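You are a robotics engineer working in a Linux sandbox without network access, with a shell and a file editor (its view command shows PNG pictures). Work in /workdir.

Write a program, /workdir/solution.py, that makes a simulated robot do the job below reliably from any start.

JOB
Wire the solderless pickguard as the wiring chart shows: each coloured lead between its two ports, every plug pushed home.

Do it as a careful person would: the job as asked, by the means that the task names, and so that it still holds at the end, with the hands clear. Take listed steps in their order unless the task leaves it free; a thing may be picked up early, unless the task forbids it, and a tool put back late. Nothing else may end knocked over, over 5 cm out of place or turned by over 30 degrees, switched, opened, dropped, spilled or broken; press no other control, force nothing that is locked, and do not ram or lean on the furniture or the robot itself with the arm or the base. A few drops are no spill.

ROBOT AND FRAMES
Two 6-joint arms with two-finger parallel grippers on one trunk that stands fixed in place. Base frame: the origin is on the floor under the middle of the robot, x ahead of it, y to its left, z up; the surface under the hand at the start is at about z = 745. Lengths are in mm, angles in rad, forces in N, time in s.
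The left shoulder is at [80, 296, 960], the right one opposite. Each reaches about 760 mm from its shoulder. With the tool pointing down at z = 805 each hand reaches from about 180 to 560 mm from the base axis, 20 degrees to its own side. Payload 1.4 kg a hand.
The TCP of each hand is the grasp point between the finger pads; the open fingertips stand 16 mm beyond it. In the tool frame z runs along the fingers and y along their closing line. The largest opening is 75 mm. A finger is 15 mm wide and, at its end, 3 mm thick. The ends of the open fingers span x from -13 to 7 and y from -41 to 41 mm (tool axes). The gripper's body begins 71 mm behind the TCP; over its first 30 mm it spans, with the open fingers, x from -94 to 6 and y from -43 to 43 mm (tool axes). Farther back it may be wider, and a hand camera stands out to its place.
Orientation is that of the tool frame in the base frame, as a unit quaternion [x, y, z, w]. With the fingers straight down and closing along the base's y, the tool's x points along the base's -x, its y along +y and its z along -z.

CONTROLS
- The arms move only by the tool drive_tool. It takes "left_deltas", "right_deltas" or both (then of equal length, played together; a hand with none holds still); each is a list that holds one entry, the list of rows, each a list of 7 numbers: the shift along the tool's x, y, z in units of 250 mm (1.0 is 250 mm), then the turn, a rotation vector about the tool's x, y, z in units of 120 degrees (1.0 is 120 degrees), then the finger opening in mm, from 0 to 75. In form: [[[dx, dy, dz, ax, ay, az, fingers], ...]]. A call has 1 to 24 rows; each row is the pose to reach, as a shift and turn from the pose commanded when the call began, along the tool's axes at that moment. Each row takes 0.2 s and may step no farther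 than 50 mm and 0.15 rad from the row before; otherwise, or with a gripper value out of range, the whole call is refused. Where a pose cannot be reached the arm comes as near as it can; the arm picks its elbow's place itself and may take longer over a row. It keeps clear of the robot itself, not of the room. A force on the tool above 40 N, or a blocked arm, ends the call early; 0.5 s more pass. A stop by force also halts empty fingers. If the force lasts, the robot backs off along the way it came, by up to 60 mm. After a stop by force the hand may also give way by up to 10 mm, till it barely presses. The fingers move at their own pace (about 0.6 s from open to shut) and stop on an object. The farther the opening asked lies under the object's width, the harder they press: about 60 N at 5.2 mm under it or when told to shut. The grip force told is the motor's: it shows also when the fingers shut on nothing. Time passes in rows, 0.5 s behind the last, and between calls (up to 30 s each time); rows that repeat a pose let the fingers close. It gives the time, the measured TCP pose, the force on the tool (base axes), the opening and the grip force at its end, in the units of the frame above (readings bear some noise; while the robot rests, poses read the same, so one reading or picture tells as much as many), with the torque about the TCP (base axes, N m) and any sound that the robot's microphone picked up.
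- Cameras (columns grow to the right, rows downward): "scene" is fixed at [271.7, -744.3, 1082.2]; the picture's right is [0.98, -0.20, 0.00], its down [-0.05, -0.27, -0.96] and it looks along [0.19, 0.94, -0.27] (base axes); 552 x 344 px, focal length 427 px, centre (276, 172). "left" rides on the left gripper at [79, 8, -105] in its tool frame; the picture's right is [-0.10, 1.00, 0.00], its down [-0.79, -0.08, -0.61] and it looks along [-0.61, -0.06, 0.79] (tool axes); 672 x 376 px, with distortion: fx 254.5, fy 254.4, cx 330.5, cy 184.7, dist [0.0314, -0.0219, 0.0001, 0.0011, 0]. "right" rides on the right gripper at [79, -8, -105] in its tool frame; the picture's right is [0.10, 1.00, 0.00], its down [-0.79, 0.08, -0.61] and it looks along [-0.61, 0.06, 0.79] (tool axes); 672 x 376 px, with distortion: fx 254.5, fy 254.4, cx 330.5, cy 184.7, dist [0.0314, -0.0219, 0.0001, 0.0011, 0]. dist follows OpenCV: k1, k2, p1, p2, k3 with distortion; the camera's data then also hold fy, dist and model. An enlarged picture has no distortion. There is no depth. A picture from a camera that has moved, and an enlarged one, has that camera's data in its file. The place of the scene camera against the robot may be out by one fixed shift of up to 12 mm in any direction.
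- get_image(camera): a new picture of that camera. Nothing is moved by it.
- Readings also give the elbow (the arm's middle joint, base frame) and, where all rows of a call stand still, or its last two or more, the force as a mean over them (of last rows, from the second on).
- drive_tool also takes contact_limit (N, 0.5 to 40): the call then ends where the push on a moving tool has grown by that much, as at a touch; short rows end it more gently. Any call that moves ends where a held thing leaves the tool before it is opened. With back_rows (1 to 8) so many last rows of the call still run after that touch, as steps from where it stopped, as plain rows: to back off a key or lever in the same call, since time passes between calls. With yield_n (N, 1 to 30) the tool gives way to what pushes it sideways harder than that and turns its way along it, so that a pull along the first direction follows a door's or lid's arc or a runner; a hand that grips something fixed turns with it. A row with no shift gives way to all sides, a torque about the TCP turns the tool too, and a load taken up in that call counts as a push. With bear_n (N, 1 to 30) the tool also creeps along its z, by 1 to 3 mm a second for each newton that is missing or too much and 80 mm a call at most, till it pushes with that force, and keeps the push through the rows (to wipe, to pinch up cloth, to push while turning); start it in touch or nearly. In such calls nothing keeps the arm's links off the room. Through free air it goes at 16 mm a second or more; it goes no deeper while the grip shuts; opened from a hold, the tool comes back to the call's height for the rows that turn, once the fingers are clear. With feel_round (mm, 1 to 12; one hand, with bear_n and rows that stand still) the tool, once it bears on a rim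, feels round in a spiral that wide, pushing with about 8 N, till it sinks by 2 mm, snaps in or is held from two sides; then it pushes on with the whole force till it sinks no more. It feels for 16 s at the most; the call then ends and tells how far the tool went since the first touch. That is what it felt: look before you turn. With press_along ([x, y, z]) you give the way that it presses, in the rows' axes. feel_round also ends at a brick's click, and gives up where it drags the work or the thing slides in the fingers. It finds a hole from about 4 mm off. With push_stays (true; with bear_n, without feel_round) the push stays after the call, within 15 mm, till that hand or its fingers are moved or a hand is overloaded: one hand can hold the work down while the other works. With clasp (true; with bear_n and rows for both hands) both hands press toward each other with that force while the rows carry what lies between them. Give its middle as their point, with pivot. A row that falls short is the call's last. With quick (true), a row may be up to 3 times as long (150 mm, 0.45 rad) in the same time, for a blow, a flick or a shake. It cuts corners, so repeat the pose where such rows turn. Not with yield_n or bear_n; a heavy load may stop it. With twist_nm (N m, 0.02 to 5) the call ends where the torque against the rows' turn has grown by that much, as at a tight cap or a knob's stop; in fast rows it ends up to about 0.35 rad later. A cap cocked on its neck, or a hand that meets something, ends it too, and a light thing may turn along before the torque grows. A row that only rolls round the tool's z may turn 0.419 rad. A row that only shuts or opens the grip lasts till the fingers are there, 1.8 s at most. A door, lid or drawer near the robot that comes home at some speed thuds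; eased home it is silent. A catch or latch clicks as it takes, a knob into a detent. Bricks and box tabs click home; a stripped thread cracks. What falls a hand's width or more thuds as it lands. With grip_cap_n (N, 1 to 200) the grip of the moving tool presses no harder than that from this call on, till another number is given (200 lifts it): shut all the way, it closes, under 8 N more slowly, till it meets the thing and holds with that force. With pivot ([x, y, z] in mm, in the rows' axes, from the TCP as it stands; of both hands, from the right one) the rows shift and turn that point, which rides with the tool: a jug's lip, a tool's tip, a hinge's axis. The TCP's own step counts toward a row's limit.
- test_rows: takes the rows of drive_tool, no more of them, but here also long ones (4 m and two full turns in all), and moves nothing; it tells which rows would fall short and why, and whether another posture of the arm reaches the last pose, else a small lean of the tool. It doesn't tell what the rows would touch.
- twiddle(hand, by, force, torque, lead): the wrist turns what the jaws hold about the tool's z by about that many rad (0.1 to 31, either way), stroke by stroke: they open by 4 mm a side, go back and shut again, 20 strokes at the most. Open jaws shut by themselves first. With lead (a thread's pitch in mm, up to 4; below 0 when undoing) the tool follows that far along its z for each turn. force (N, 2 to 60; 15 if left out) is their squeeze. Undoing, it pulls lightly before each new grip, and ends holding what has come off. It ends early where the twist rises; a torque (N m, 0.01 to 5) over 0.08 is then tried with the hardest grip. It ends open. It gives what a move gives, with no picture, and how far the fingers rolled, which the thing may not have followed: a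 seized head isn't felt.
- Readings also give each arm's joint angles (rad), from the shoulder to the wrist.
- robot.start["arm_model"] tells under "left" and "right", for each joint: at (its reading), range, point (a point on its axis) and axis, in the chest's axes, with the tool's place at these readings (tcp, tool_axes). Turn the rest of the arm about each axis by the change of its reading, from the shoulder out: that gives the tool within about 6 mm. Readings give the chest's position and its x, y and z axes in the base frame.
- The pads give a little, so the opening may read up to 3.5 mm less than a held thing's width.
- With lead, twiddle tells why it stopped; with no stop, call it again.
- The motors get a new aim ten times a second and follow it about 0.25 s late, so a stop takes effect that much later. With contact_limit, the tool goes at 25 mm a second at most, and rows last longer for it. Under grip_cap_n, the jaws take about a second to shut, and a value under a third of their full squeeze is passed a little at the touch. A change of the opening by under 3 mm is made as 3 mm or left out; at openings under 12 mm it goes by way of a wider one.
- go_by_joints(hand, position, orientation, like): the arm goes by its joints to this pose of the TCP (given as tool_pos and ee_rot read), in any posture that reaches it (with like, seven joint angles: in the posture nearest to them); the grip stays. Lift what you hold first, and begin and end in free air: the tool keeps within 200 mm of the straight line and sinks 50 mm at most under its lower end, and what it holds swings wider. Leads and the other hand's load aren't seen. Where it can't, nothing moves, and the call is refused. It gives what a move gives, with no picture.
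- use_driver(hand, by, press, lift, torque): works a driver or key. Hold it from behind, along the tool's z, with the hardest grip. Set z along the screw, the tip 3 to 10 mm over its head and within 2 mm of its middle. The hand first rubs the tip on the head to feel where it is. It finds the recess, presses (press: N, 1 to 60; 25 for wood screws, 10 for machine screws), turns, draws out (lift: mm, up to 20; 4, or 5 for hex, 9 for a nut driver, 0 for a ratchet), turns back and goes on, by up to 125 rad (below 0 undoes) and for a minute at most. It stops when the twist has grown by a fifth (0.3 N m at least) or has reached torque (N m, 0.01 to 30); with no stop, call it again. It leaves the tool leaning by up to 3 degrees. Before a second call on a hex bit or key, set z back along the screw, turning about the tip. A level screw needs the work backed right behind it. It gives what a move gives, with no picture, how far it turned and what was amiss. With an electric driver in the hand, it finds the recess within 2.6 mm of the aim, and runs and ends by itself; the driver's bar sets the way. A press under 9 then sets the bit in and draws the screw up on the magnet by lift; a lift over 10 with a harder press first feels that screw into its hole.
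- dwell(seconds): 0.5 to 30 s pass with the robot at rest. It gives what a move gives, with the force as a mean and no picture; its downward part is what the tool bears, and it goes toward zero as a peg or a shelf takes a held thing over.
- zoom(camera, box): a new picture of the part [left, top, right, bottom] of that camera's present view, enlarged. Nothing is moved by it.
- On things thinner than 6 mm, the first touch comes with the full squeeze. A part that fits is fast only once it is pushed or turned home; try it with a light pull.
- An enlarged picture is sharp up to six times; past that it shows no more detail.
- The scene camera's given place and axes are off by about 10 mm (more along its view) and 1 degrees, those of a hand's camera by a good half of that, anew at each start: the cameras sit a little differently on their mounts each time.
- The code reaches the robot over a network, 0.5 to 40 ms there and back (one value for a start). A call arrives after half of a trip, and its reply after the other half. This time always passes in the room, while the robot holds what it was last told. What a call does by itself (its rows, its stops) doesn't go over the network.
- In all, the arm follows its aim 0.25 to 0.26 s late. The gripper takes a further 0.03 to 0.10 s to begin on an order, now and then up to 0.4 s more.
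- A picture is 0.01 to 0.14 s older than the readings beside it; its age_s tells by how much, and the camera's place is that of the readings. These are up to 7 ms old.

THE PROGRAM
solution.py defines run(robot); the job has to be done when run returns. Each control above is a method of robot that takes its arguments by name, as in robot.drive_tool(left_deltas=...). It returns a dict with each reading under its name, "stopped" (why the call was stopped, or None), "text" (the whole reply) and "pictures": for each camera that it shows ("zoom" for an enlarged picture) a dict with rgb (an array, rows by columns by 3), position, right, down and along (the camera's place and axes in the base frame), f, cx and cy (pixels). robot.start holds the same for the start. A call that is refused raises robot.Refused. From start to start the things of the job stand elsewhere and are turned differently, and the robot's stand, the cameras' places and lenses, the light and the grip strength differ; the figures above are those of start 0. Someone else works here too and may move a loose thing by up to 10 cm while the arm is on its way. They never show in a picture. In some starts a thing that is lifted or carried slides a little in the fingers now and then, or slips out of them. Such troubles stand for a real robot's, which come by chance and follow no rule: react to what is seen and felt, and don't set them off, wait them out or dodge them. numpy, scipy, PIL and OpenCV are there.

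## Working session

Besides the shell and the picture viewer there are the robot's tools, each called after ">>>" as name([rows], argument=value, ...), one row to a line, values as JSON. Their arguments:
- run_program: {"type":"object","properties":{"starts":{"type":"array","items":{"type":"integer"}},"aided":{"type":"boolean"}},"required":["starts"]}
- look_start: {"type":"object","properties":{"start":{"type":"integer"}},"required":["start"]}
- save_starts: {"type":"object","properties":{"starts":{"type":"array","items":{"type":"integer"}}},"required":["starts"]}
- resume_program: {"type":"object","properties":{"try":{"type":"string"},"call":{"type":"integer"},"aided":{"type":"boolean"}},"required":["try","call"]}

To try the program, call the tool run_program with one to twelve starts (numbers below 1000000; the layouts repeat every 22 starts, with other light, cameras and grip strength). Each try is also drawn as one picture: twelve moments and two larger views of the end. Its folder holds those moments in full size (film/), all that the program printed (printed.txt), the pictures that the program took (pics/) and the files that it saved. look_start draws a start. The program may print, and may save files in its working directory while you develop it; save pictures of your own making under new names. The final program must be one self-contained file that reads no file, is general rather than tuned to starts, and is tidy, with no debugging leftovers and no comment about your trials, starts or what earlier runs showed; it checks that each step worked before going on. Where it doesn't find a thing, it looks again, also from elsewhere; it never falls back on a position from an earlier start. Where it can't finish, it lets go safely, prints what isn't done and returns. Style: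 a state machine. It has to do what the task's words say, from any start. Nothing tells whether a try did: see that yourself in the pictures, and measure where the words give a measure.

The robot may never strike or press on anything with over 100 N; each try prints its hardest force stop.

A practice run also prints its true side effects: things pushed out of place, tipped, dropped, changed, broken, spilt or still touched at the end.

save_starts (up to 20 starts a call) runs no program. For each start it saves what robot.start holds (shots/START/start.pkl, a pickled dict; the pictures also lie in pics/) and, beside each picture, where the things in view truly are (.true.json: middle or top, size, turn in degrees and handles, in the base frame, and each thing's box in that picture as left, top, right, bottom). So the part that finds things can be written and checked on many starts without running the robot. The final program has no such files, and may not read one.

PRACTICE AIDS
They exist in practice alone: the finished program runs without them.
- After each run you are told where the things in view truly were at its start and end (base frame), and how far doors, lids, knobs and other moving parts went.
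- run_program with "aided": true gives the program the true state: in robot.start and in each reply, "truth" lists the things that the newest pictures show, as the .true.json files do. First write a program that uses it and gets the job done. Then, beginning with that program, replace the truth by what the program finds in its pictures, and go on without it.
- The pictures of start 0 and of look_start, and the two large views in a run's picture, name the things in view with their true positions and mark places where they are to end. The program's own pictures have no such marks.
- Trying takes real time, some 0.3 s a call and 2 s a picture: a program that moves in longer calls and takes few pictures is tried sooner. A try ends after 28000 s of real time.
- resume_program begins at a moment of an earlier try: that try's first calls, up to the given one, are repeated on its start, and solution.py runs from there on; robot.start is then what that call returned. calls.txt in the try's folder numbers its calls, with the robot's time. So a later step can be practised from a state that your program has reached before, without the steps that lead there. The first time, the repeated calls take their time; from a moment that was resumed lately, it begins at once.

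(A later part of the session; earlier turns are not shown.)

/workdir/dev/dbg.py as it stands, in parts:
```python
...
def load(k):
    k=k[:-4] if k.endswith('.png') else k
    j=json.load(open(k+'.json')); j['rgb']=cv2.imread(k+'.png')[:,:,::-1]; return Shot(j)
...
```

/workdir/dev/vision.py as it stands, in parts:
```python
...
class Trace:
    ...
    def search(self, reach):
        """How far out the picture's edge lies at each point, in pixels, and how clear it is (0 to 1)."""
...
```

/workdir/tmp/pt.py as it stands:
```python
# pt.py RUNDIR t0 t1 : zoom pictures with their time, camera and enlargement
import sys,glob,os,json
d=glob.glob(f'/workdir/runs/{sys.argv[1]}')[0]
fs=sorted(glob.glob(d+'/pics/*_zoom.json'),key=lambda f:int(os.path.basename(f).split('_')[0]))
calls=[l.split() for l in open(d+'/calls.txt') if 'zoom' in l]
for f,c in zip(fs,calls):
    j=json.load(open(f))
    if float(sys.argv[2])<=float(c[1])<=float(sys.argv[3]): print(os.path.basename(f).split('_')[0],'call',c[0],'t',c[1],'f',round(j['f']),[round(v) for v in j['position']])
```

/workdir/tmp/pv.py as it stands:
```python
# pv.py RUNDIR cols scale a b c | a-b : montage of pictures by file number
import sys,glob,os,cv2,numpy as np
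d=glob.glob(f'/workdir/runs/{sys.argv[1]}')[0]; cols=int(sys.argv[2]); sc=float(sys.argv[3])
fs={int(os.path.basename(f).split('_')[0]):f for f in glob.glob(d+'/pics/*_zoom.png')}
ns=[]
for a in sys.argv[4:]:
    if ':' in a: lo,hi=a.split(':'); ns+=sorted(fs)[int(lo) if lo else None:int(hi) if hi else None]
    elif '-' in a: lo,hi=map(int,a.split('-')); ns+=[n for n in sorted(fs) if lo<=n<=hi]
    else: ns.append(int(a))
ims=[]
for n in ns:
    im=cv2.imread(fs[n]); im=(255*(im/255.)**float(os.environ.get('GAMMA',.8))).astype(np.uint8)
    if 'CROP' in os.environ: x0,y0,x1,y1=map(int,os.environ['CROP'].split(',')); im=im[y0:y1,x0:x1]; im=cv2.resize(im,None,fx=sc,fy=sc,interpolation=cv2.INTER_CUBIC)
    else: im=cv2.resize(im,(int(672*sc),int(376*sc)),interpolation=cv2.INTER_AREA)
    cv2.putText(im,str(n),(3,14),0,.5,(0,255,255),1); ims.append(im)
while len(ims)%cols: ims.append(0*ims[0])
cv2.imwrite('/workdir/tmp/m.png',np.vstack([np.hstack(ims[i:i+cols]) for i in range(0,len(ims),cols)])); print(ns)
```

View /workdir/tmp/m.png

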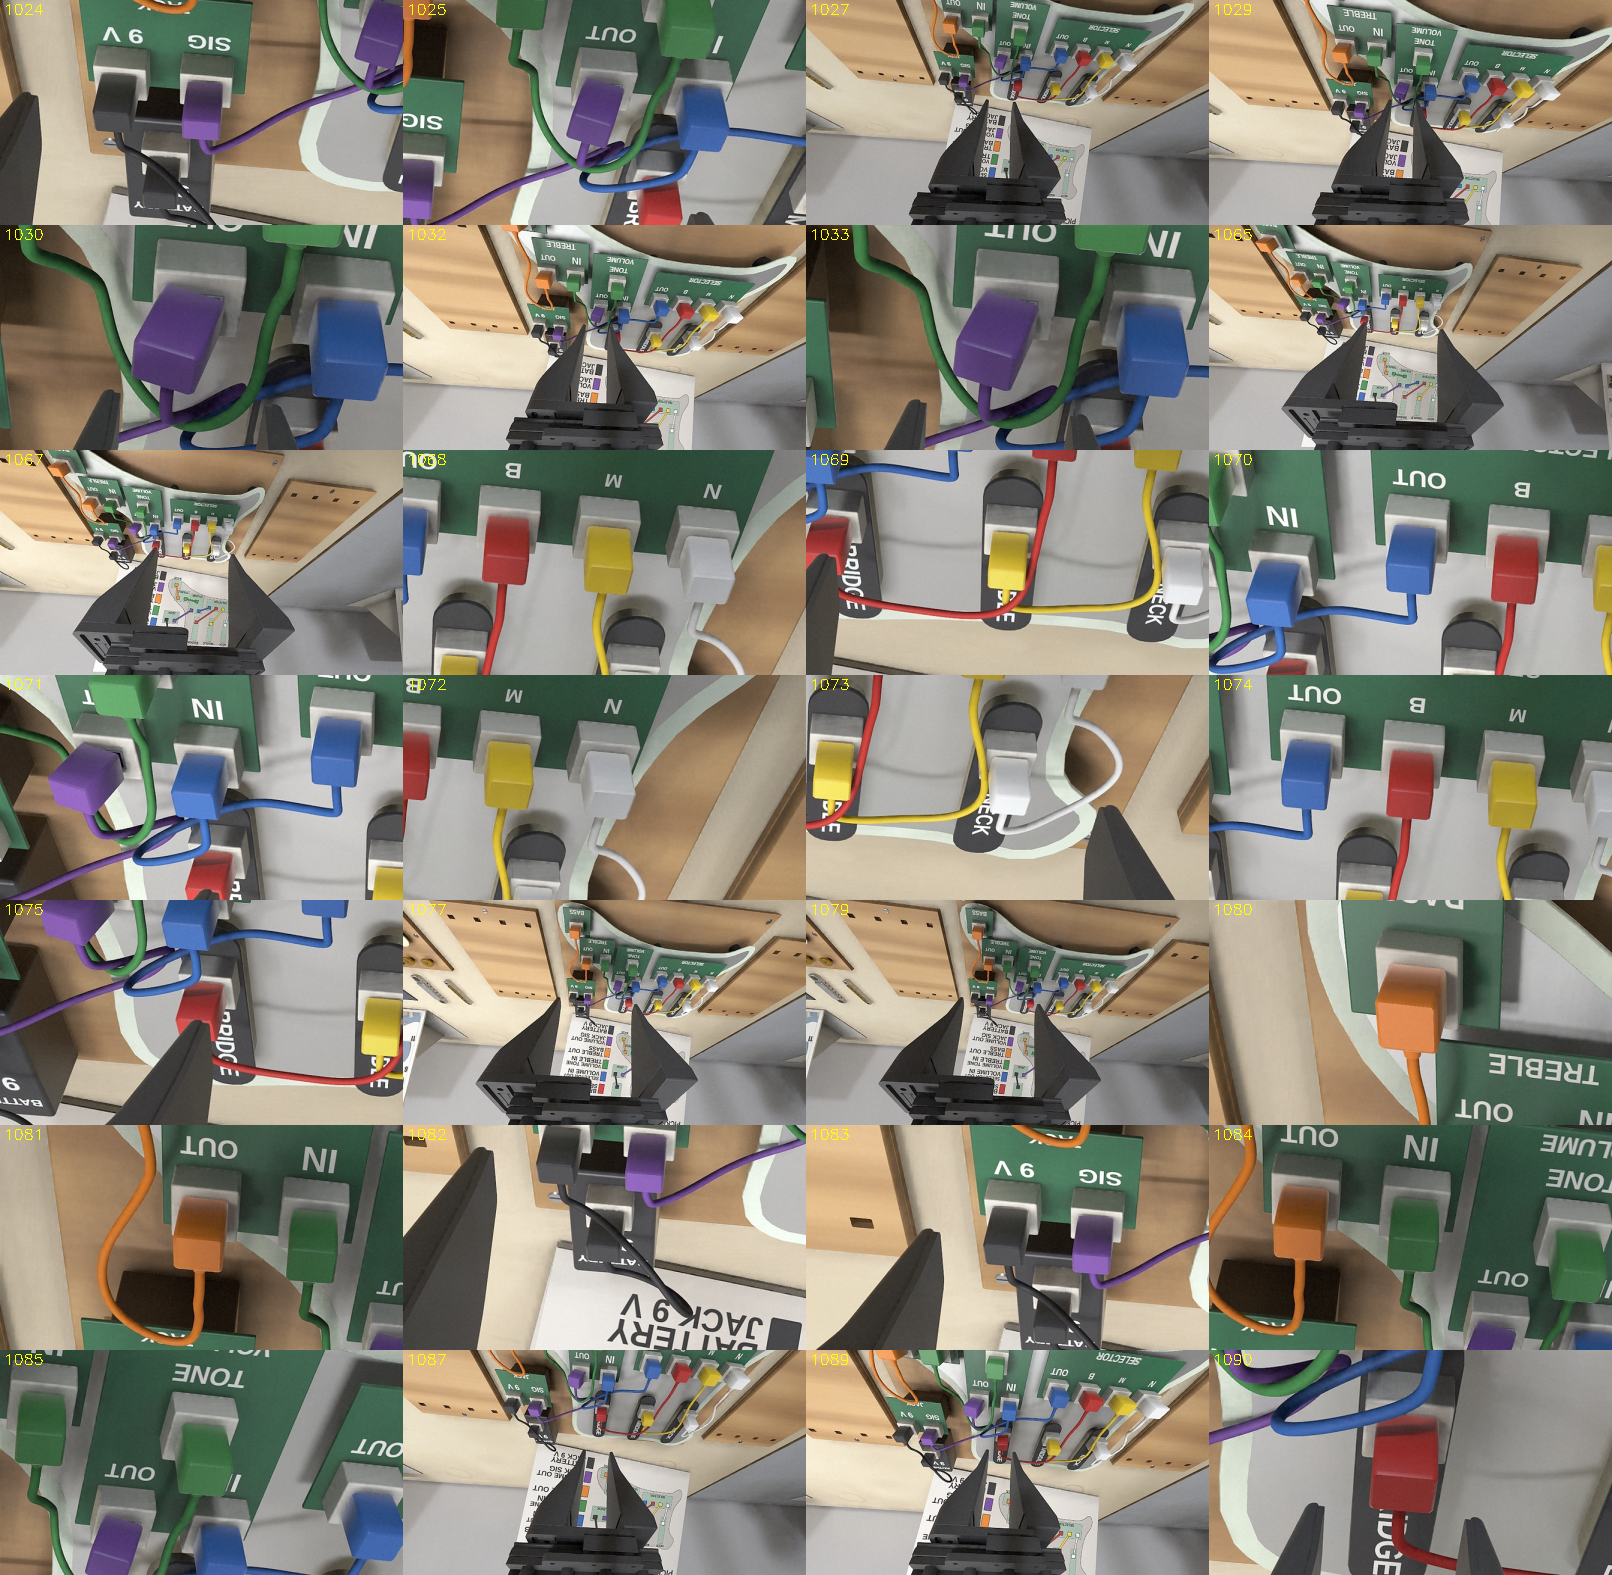

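```bash
cd /workdir; python tmp/pt.py 032_start48 720 1150 | awk '$7>900' | awk '{printf "%s t%s %s%s%s; ", $1,$5,$8,$9,$10}'; python tmp/pv.py 032_start48 4 0.55 584 592 600 608 609 651 659 660-672
```

```text
669 t728.3 [320,-73,898]; 672 t730.6 [321,-72,893]; 680 t741.2 [322,-69,882]; 688 t751.2 [333,-92,924]; 696 t759.0 [335,-93,917]; 704 t772.3 [319,-143,914]; 712 t784.2 [320,-146,906]; 720 t793.4 [294,191,882]; 726 t798.7 [294,195,872]; 734 t817.3 [409,26,1071]; 736 t819.3 [423,42,1085]; 738 t822.4 [424,43,1083]; 740 t825.2 [424,40,1080]; 742 t827.4 [424,40,1080]; 753 t839.0 [380,-15,907]; 763 t852.0 [383,-18,897]; 772 t864.1 [338,11,919]; 781 t877.0 [338,14,908]; 788 t883.2 [292,122,885]; 794 t888.6 [294,116,873]; 802 t907.0 [390,18,1083]; 804 t909.1 [410,40,1092]; 806 t911.9 [412,40,1091]; 808 t914.9 [413,38,1090]; 810 t917.1 [414,38,1090]; 821 t928.8 [391,-73,916]; 830 t941.9 [392,-76,904]; 840 t953.0 [336,-17,919]; 849 t965.8 [338,-14,908]; 856 t973.1 [279,231,866]; 862 t978.9 [282,232,855]; 870 t997.6 [396,20,1078]; 872 t999.8 [414,43,1090]; 874 t1002.6 [413,43,1086]; 876 t1004.6 [414,43,1084]; 887 t1016.9 [389,-132,913]; 895 t1028.7 [389,-133,901]; 904 t1039.5 [325,-45,904]; 918 t1056.6 [326,-41,892]; 925 t1063.4 [275,156,858]; 931 t1068.8 [274,154,849]; 938 t1087.9 [387,13,1081]; 940 t1090.2 [404,36,1087]; 942 t1093.4 [404,36,1084]; 944 t1095.8 [405,35,1084]; 956 t1108.0 [318,-73,895]; 966 t1122.6 [322,-70,892]; 970 t1125.9 [322,-72,897]; 973 t1128.4 [323,-71,898]; 980 t1137.0 [321,-70,887]; 989 t1148.4 [350,-129,915]; [584, 592, 600, 608, 609, 651, 659, 663, 666, 668, 669, 671, 672]
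```

View /workdir/tmp/m.png

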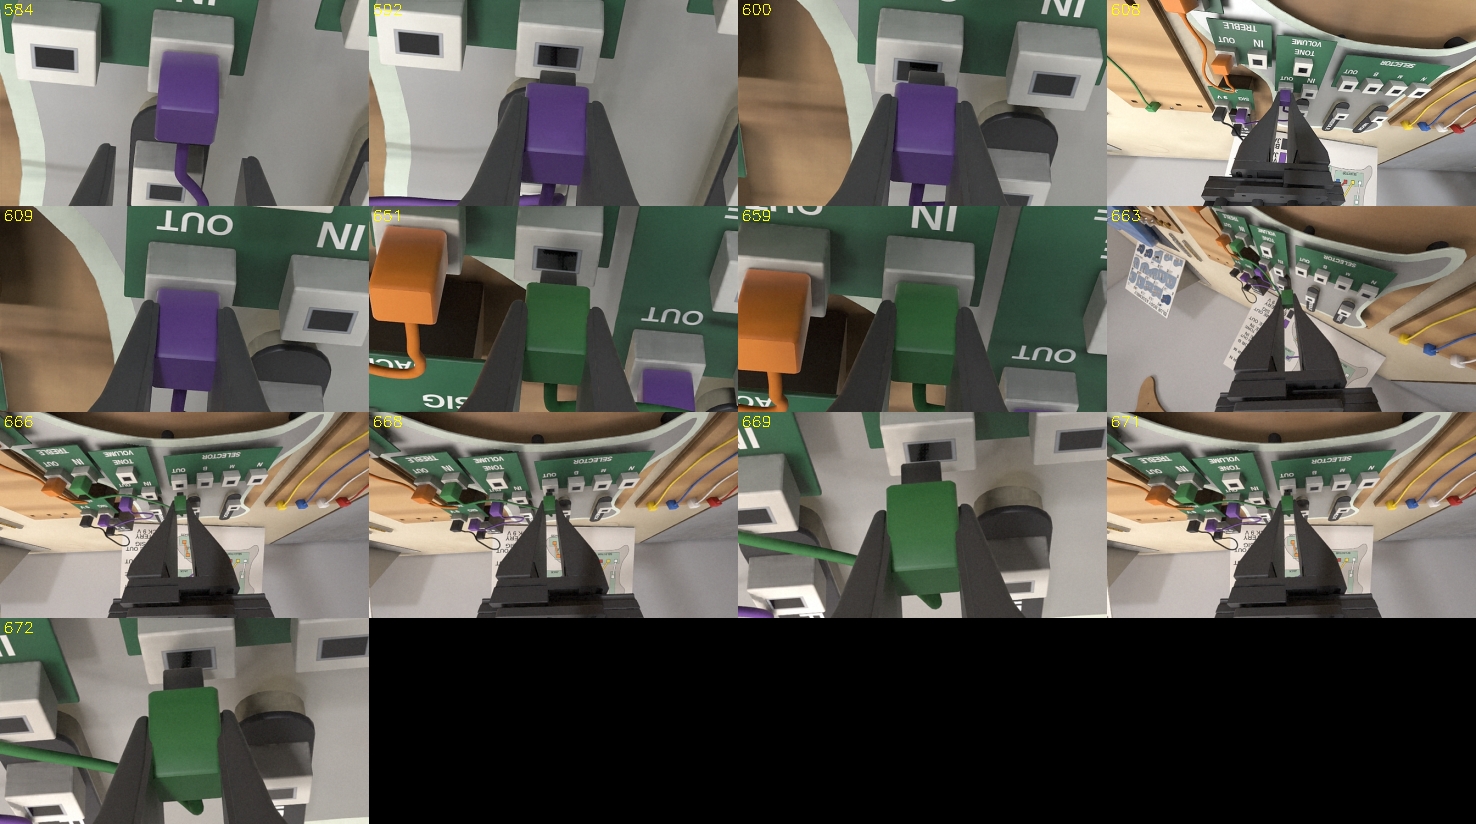

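```bash
cd /workdir; python tmp/pt.py 032_start48 1140 1180 | awk '{printf "%s t%s f%s; ", $1,$5,$7}'; CROP=190,60,430,240 python tmp/pv.py 032_start48 5 1.4 668 687 703 711 886 894 903 955 979 983-1012
```

```text
984 t1143.2 f236; 986 t1146.1 f236; 988 t1148.2 f236; 989 t1148.4 f1404; 997 t1161.0 f236; 998 t1161.2 f1404; 1002 t1165.6 f236; 1005 t1166.5 f236; 1006 t1166.7 f1407; 1007 t1166.8 f1394; 1008 t1167.0 f1399; 1009 t1167.1 f1396; 1010 t1167.3 f1412; 1011 t1167.4 f1408; 1012 t1167.6 f1394; 1013 t1167.7 f1396; 1015 t1169.5 f236; 1017 t1170.4 f236; 1018 t1170.7 f1411; 1019 t1170.8 f1406; 1020 t1171.0 f1394; 1021 t1171.1 f1394; 1022 t1171.2 f1395; 1023 t1171.3 f1396; 1024 t1171.4 f1405; 1025 t1171.5 f1408; 1027 t1173.0 f236; 1029 t1174.1 f236; 1030 t1174.2 f1404; 1032 t1175.1 f236; 1033 t1175.2 f1404; [668, 687, 703, 711, 886, 894, 903, 955, 979, 984, 986, 988, 989, 997, 998, 1002, 1005, 1006, 1007, 1008, 1009, 1010, 1011, 1012]
```

View /workdir/tmp/m.png

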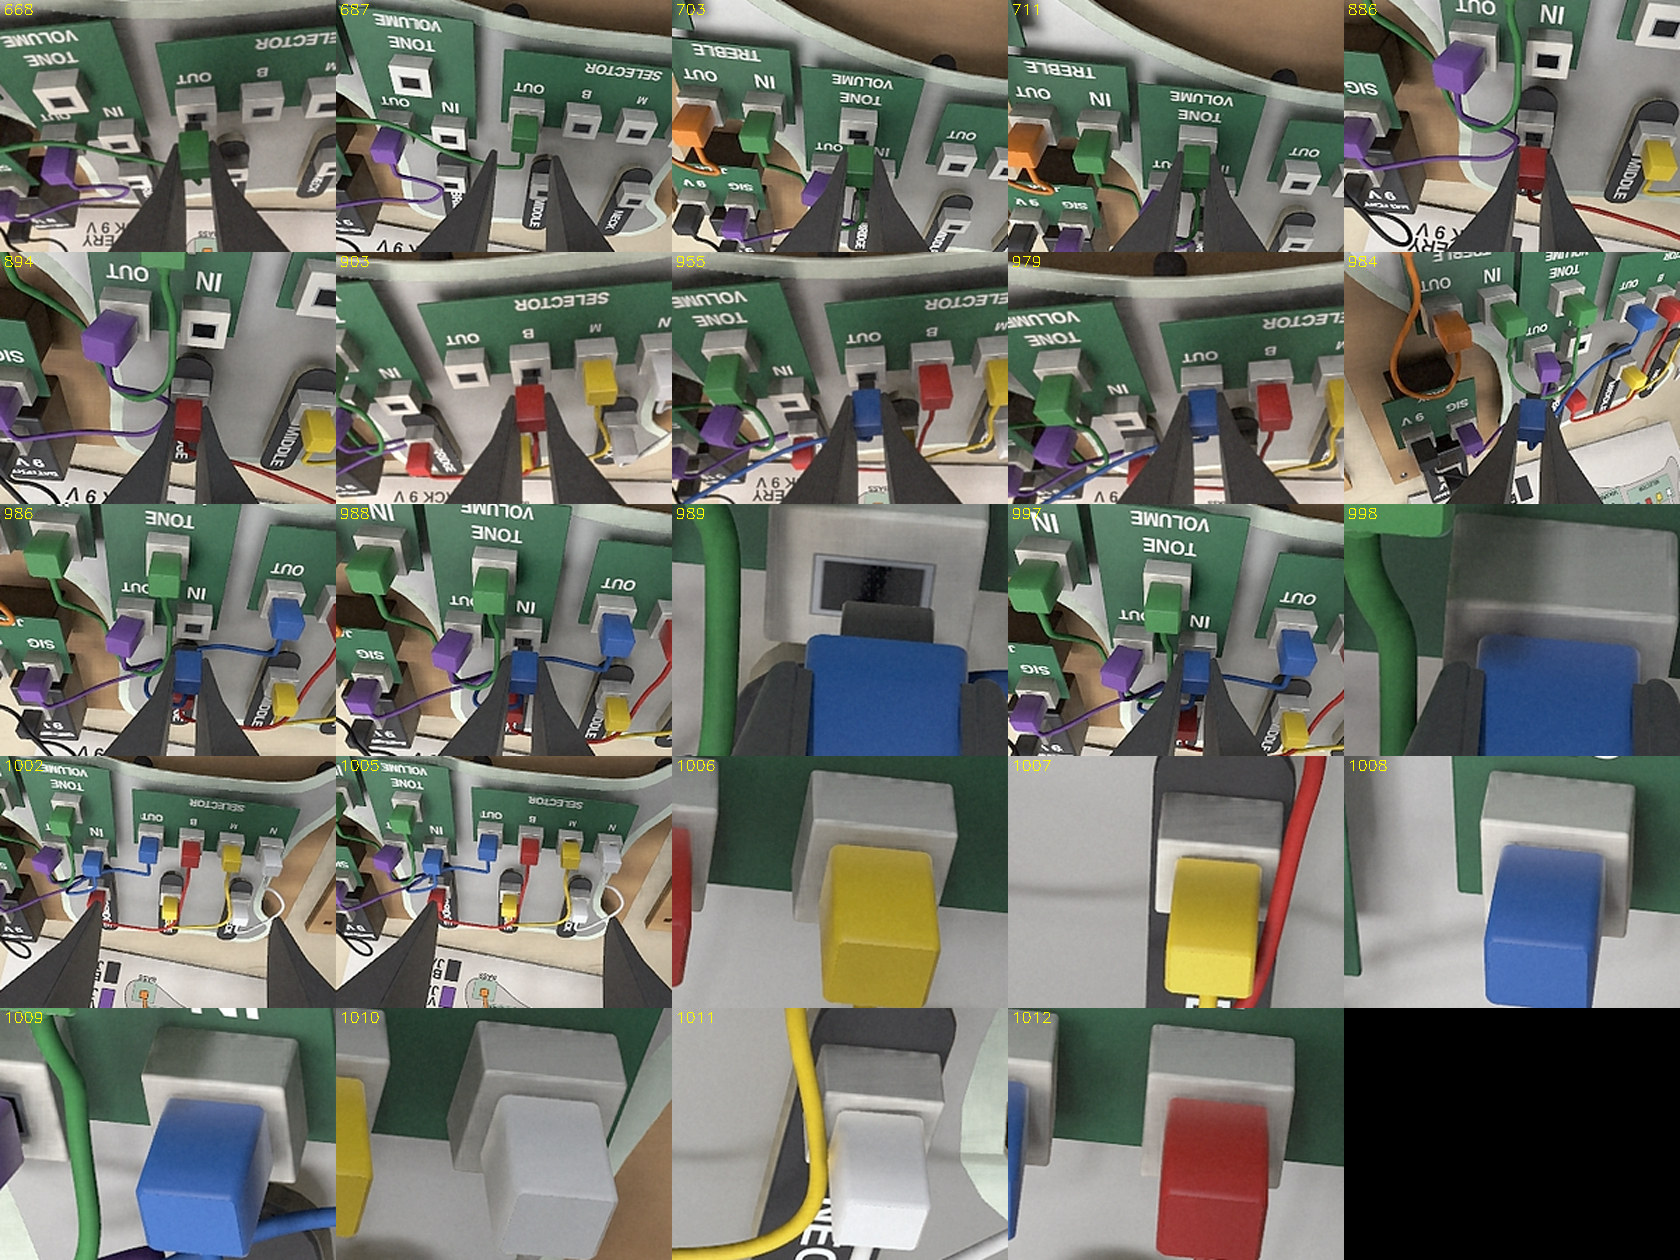

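```bash
cd /workdir; python tmp/pt.py 032_start48 1100 1150 | awk '{printf "%s c%s t%s f%s %s%s%s; ", $1,$3,$5,$7,$8,$9,$10}'; CROP=170,90,410,240 python tmp/pv.py 032_start48 3 2.3 949-955 965 979 984 986
```

```text
947 c889 t1103.1 f236 [334,-241,973]; 948 c890 t1103.3 f236 [318,-51,950]; 950 c892 t1104.4 f236 [319,-72,908]; 952 c894 t1105.7 f236 [319,-72,902]; 955 c896 t1107.8 f236 [318,-73,895]; 956 c897 t1108.0 f1394 [318,-73,895]; 965 c906 t1122.4 f236 [322,-70,892]; 966 c907 t1122.6 f1394 [322,-70,892]; 969 c910 t1125.8 f236 [322,-72,897]; 970 c911 t1125.9 f1394 [322,-72,897]; 972 c913 t1128.2 f236 [323,-71,898]; 973 c914 t1128.4 f1394 [323,-71,898]; 979 c920 t1136.8 f236 [321,-70,887]; 980 c921 t1137.0 f1394 [321,-70,887]; 984 c925 t1143.2 f236 [333,-251,937]; 986 c927 t1146.1 f236 [352,-133,922]; 988 c929 t1148.2 f236 [350,-129,915]; 989 c930 t1148.4 f1404 [350,-129,915]; [950, 952, 955, 965, 979, 984, 986]
```

View /workdir/tmp/m.png

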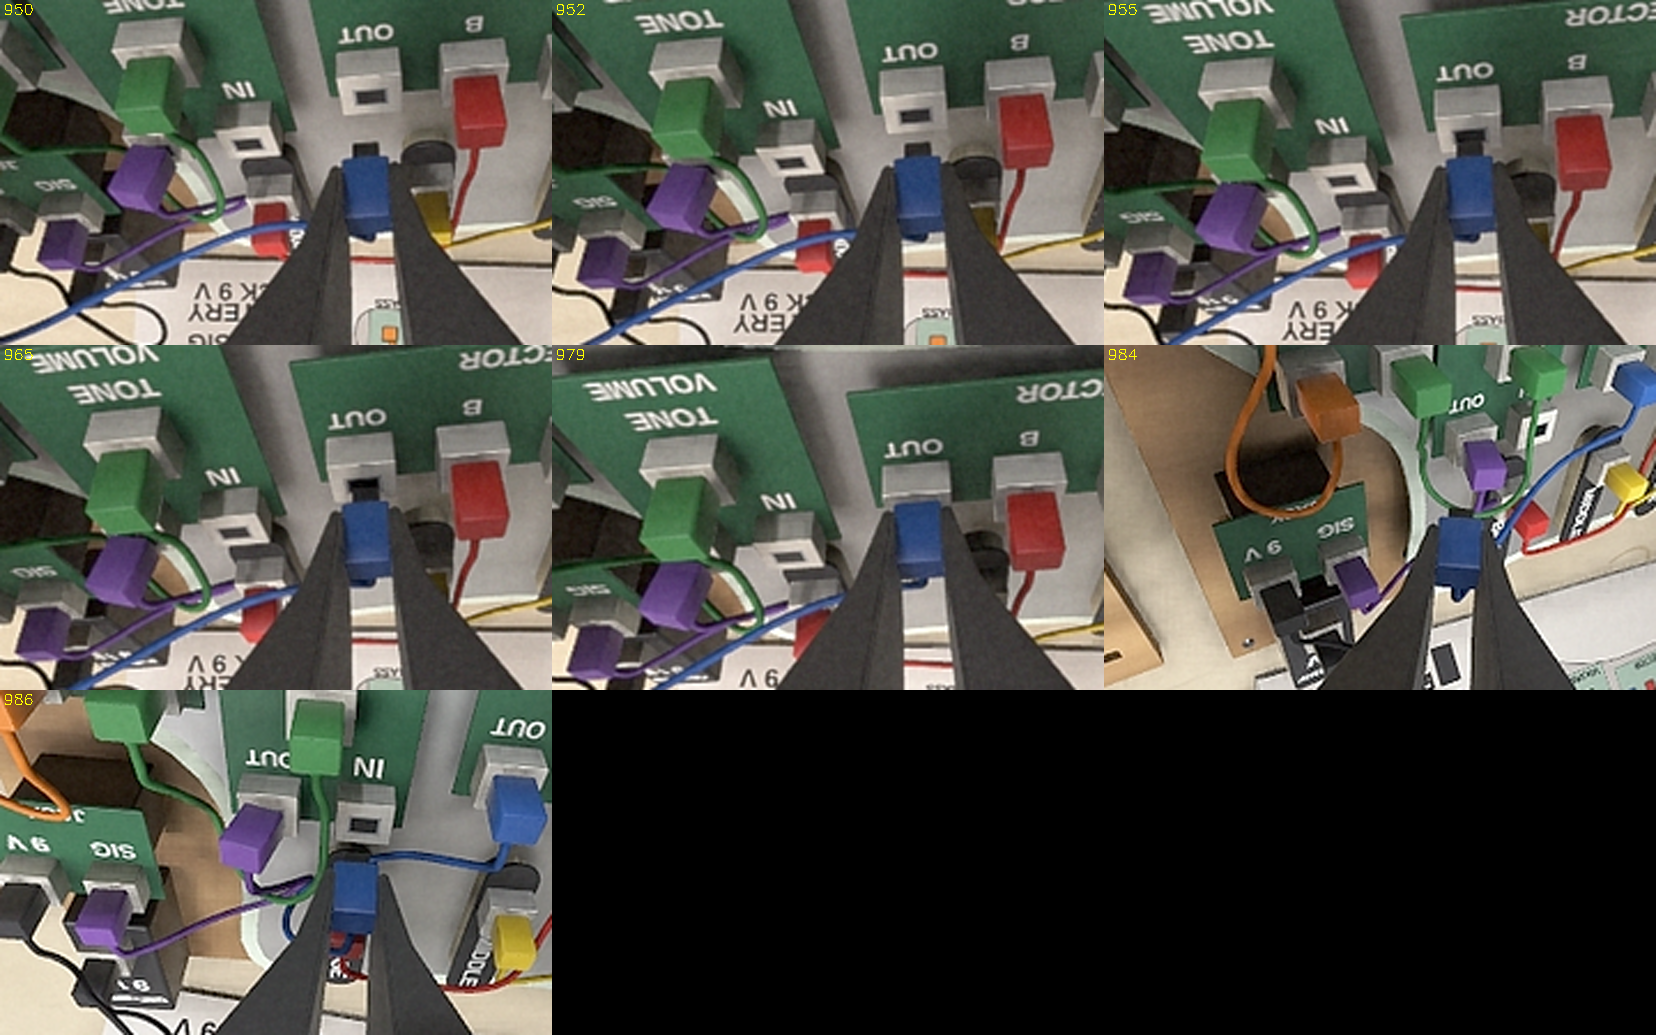

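```bash
cd /workdir; python tmp/pt.py 032_start48 640 830 | awk '$7<300{printf "%s c%s t%s %s%s%s; ", $1,$3,$5,$8,$9,$10}'; CROP=170,90,410,240 python tmp/pv.py 032_start48 3 2.3 668 679 687 695 701 703 711 752 886
```

```text
599 c551 t640.0 [351,-157,914]; 608 c559 t651.6 [351,-160,904]; 613 c564 t657.0 [278,-387,942]; 615 c566 t658.5 [288,-388,883]; 618 c569 t661.0 [290,-386,861]; 620 c571 t663.1 [289,-388,858]; 622 c573 t665.4 [291,-388,861]; 625 c576 t668.3 [290,-387,869]; 643 c593 t701.4 [302,-26,945]; 644 c594 t701.5 [313,-210,979]; 646 c596 t703.1 [314,-188,929]; 648 c598 t704.4 [313,-187,921]; 650 c600 t706.5 [315,-186,914]; 658 c608 t718.1 [313,-189,902]; 663 c613 t723.3 [301,-22,909]; 666 c615 t726.0 [320,-72,904]; 668 c617 t728.1 [320,-73,898]; 671 c620 t730.4 [321,-72,893]; 679 c628 t741.0 [322,-69,882]; 685 c634 t749.8 [322,-94,954]; 687 c636 t751.0 [333,-92,924]; 690 c639 t753.4 [334,-92,906]; 692 c641 t755.5 [334,-91,904]; 695 c644 t758.8 [335,-93,917]; 697 c646 t759.1 [335,-93,917]; 701 c649 t770.0 [318,-148,921]; 703 c651 t772.1 [319,-143,914]; 711 c659 t784.0 [320,-146,906]; 717 c665 t791.6 [278,193,945]; 719 c667 t793.2 [294,191,883]; 722 c670 t795.7 [293,196,863]; 725 c673 t798.5 [294,195,872]; [668, 679, 687, 695, 701, 703, 711, 752, 886]
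```

View /workdir/tmp/m.png

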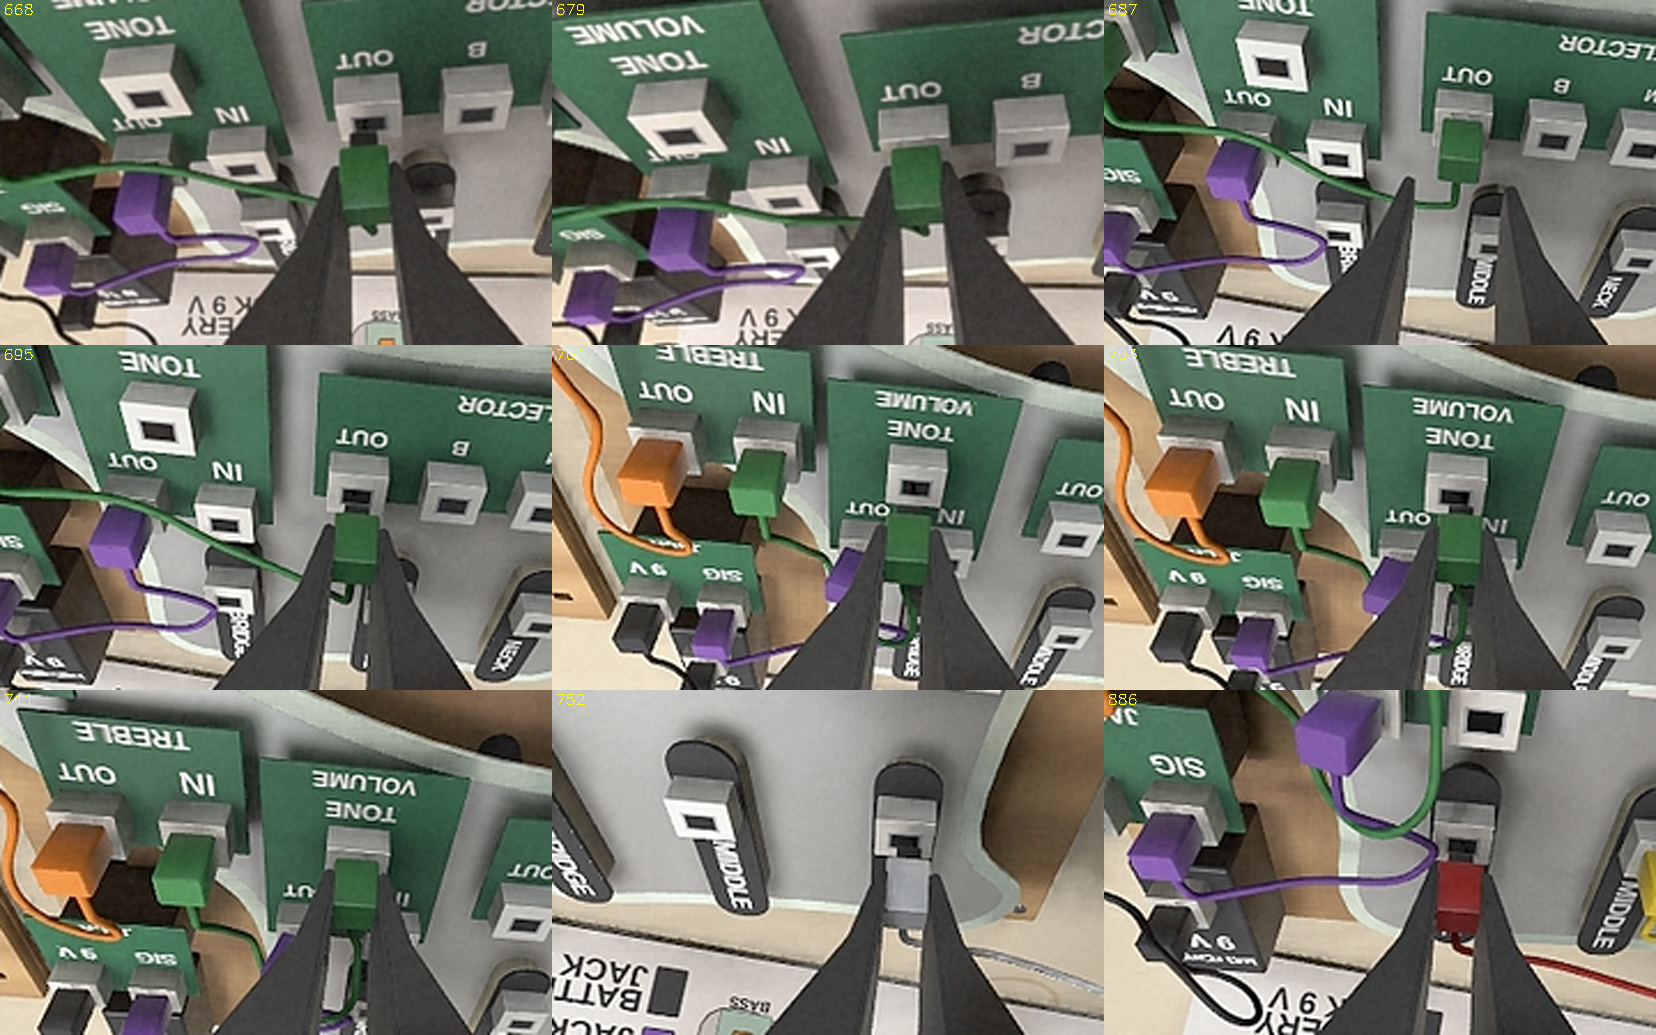

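```bash
cd /workdir; python tmp/pt.py 032_start53 40 260 | awk '$7>900{printf "%s t%s %s%s%s; ", $1,$5,$8,$9,$10}'; N=$(python tmp/pt.py 032_start53 45 235 | awk '$7>1300{print $1}' | head -30); CROP=200,30,480,260 python tmp/pv.py 032_start53 6 0.95 $N
```

```text
040 t40.9 [401,-37,1078]; 055 t54.5 [286,-124,898]; 068 t69.2 [288,-122,894]; 072 t72.7 [291,-123,903]; 082 t82.7 [291,-122,895]; 086 t86.0 [293,-123,900]; 094 t94.9 [292,-123,895]; 099 t98.2 [294,-123,902]; 109 t108.5 [294,-123,896]; 113 t112.0 [291,-123,899]; 122 t122.1 [290,-121,895]; 127 t125.3 [293,-121,900]; 130 t127.7 [293,-122,900]; 139 t137.8 [293,-122,895]; 144 t141.1 [292,-124,901]; 152 t149.9 [289,-122,893]; 156 t153.3 [294,-122,898]; 164 t162.2 [293,-123,894]; 168 t165.7 [289,-122,896]; 172 t168.0 [287,-123,898]; 181 t178.0 [288,-122,893]; [55, 68, 72, 82, 86, 94, 99, 109, 113, 122, 127, 130, 139, 144, 152, 156, 164, 168, 172, 181]
```

View /workdir/tmp/m.png

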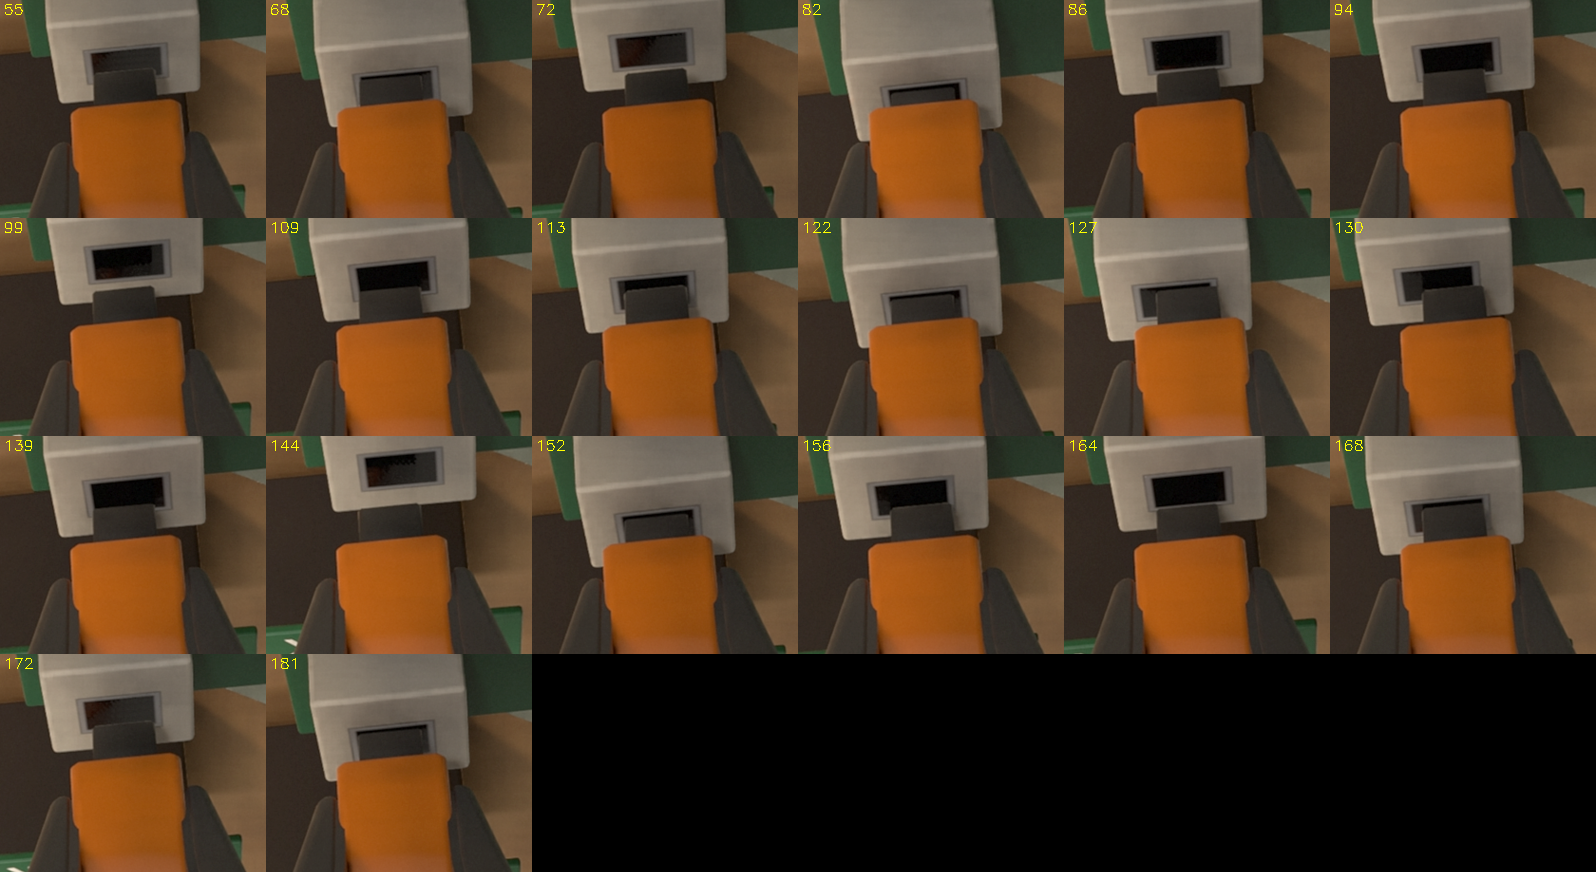

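```bash
cd /workdir; cat > tmp/el2.py <<'E'
import pickle,glob,numpy as np,sys,re
np.set_printoptions(precision=2,suppress=True,linewidth=200)
rows=[]
for f in sorted(glob.glob('runs/03[01]_*/log.pkl')):
    ev=pickle.load(open(f,'rb'))
    sn={int(l.split()[0]):np.array(re.search(r'F \[(.*?)\]',l)[1].split(),float) for l in open(f.replace('log.pkl','notes.txt')) if 'heard: snap' in l}
    line=None
    for e in ev:
        if e['kind']=='line': line=e
        if e['kind']=='push': push=e
        if e['kind']=='sunk':
            F=[v for n,v in sn.items() if line['n']<n<=e['n']]
            s=1 if e['hand']=='left' else -1
            rows.append((e['joints'][2],*(F[0]*(1,s,1) if F else [np.nan]*3),*(e['nose']*(1,s,1)),*(line['miss']*(1,s,1)),push['force'],push['depth'],*(e['F']*(1,s,1))))
r=np.array(rows,float)
B=[0.6,0.75,0.85,1.0,1.2,1.5,3]
for a,b in zip(B,B[1:]):
    m=(r[:,0]>=a)&(r[:,0]<b); ok=m&(r[:,6]<-4)
    print(a,b,m.sum(),'Fsnap',np.nanmean(r[ok,1:4],0),np.nanstd(r[ok,1:4],0),'miss',r[m,7:10].mean(0),r[m,7:10].std(0),'depth',r[m,11].mean().round(1),'Fafter',r[ok,12:15].mean(0))
print(r[r[:,6]>=-4][np.argsort(r[r[:,6]>=-4][:,0])][:,[0,4,5,6,7,8,9,10,11]])
E
python tmp/el2.py
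```

```text
0.6 0.75 17 Fsnap [-1.64  1.03 11.9 ] [1.16 1.33 6.35] miss [0.58 0.15 3.43] [0.89 0.86 1.4 ] depth 28.3 Fafter [-3.12  2.8   3.69]
0.75 0.85 61 Fsnap [-1.51  0.97 10.8 ] [1.44 1.47 5.23] miss [0.39 0.19 3.11] [0.71 0.88 1.57] depth 26.0 Fafter [-2.81  2.27  4.53]
0.85 1.0 59 Fsnap [-1.21  0.83 12.72] [1.46 1.27 6.01] miss [0.39 0.06 3.42] [0.61 0.7  1.24] depth 24.5 Fafter [-2.67  2.19  4.93]
1.0 1.2 51 Fsnap [-1.05  0.68 13.6 ] [1.15 1.01 4.02] miss [ 0.38 -0.05  3.42] [0.74 0.63 1.07] depth 22.9 Fafter [-2.68  1.66  5.65]
1.2 1.5 101 Fsnap [-1.14  0.77 13.97] [1.   0.82 4.15] miss [ 0.25 -0.01  3.28] [0.63 0.57 0.82] depth 20.8 Fafter [-2.07  1.22  7.49]
1.5 3 157 Fsnap [-1.05  0.66 14.65] [0.82 0.75 4.18] miss [ 0.35 -0.1   3.46] [0.59 0.58 0.64] depth 17.2 Fafter [-1.39  0.78 11.62]
[[ 0.67 -0.73 -0.37 -0.18 -0.89 -0.68  1.86 28.2  31.  ]
 [ 0.67  3.01 -0.87 -0.31  0.75  0.21  2.96 27.   31.  ]
 [ 0.68  1.85 -2.33 -0.16 -0.85  0.23  1.87 29.3  31.  ]
 [ 0.7   0.37 -0.85 -0.49  1.5   1.27  2.69 26.8  31.  ]
 [ 0.71 -0.04 -0.37 -0.77  2.33 -0.83  5.67 27.5  31.  ]
 [ 0.73  0.15 -0.17 -1.01  0.5  -0.65  4.16 29.1  30.  ]
 [ 0.73  0.1  -0.44 -0.94  1.47 -0.25  4.2  25.3  26.  ]
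 [ 0.75 -0.05 -0.41 -0.5   0.46 -0.05  4.44 27.2  30.  ]
 [ 0.75  0.68 -0.28 -1.42  0.74 -0.05  1.9  25.7  27.  ]
 [ 0.76  2.58 -0.92 -0.04  0.89  0.84  1.91 25.9  26.  ]
 [ 0.76 -0.17 -0.81 -0.32  1.18 -1.03  5.62 27.2  27.  ]
 [ 0.76  2.95 -2.07 -0.91 -1.18 -0.26  2.87 26.2  27.  ]
 [ 0.77  0.76 -0.61  0.83  0.75 -0.84  5.02 27.   27.  ]
 [ 0.78  1.64 -0.69  0.02  0.53 -0.26  2.25 27.4  26.  ]
 [ 0.78  0.11 -0.23 -1.72  0.11  0.92  1.64 25.8  26.  ]
 [ 0.79  2.16 -0.35 -0.15 -0.06  0.42  1.93 26.7  26.  ]
 [ 0.81  0.49 -0.73 -1.11 -0.44  1.11  1.85 25.4  27.  ]
 [ 0.82 -0.16 -0.27 -0.45  1.88 -0.25  4.81 25.5  26.  ]
 [ 0.83  1.94 -0.15 -0.11 -0.04  0.58  3.67 26.6  26.  ]
 [ 0.84  1.19 -0.2  -1.89  1.19 -0.3   3.2  27.1  26.  ]
 [ 0.84  0.43 -0.4  -0.92  0.65  0.06  6.08 27.6  30.  ]
 [ 0.9  -0.18 -0.37 -0.62 -0.41  0.16  1.63 25.2  27.  ]
 [ 0.91  1.43 -0.08 -1.76  0.65 -0.74  3.32 26.   26.  ]
 [ 0.92  2.63 -0.27  0.63  0.6   0.64  4.7  25.   19.  ]
 [ 0.92  1.97 -0.41 -1.99 -0.99  1.4   0.62 26.2  31.  ]
 [ 1.01  2.57  1.05 -1.14 -0.63  0.41  4.   27.3  26.  ]
 [ 1.19  1.75 -0.32 -0.19  0.91 -0.86  4.48 25.8  22.  ]
 [ 1.22 -0.3  -1.99 -0.85  0.75  0.11  2.8  25.5  19.  ]
 [ 1.23  2.06 -0.37 -0.32  0.2  -0.22  4.15 26.7  23.  ]
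 [ 1.24  1.4  -0.77  0.2  -1.04  0.42  3.78 27.9  22.  ]
 [ 1.25  2.48 -0.67 -1.03  0.2  -0.39  2.25 25.1  22.  ]
 [ 1.26  1.87  0.19  0.05  1.53 -0.43  4.85 26.3  22.  ]
 [ 1.28  1.52  0.36  0.22  0.13 -0.54  3.03 28.   23.  ]
 [ 1.29  1.6  -0.28  0.09  0.55 -0.15  2.48 26.1  19.  ]
 [ 1.31  2.18  0.12 -0.2  -0.16  0.5   4.47 25.9  19.  ]
 [ 1.32  2.73 -0.09 -0.61  1.29 -0.17  4.82 26.4  19.  ]
 [ 1.45  2.02  1.33 -0.64  0.64  0.32  3.93 28.   19.  ]
 [ 1.77  1.14  3.26 -0.55  0.15 -1.86  4.01 27.7  14.  ]
 [ 1.77  0.82  2.23 -0.28 -0.1  -1.15  3.86 27.1  14.  ]
 [ 1.77  1.67  0.25 -0.2   1.43 -0.64  4.65 27.3  15.  ]
 [ 1.81  2.02  4.33 -0.73 -0.12 -0.32  4.08 26.4  14.  ]
 [ 1.9   1.95  0.63 -0.68 -0.08  1.3   3.48 29.3  15.  ]
 [ 1.93  1.67  0.23  0.13  0.37 -0.35  3.53 27.5  14.  ]
 [ 2.09  1.72  4.45 -0.61  0.05  0.03  2.91 29.2  14.  ]
 [ 2.1   1.72  2.7  -0.36 -0.81 -1.58  2.87 26.6  14.  ]
 [ 2.1   1.72 -0.31 -1.37 -0.35 -0.49  2.38 25.7  11.  ]
 [ 2.14  0.7   0.78 -3.58 -1.61  0.77  1.98 18.1  11.  ]
 [ 2.15  1.54 -0.83 -0.19  1.2  -0.71  3.23 27.7  11.  ]
 [ 2.15  1.56  0.8  -0.05 -0.41  0.58  1.93 29.1  11.  ]]
```

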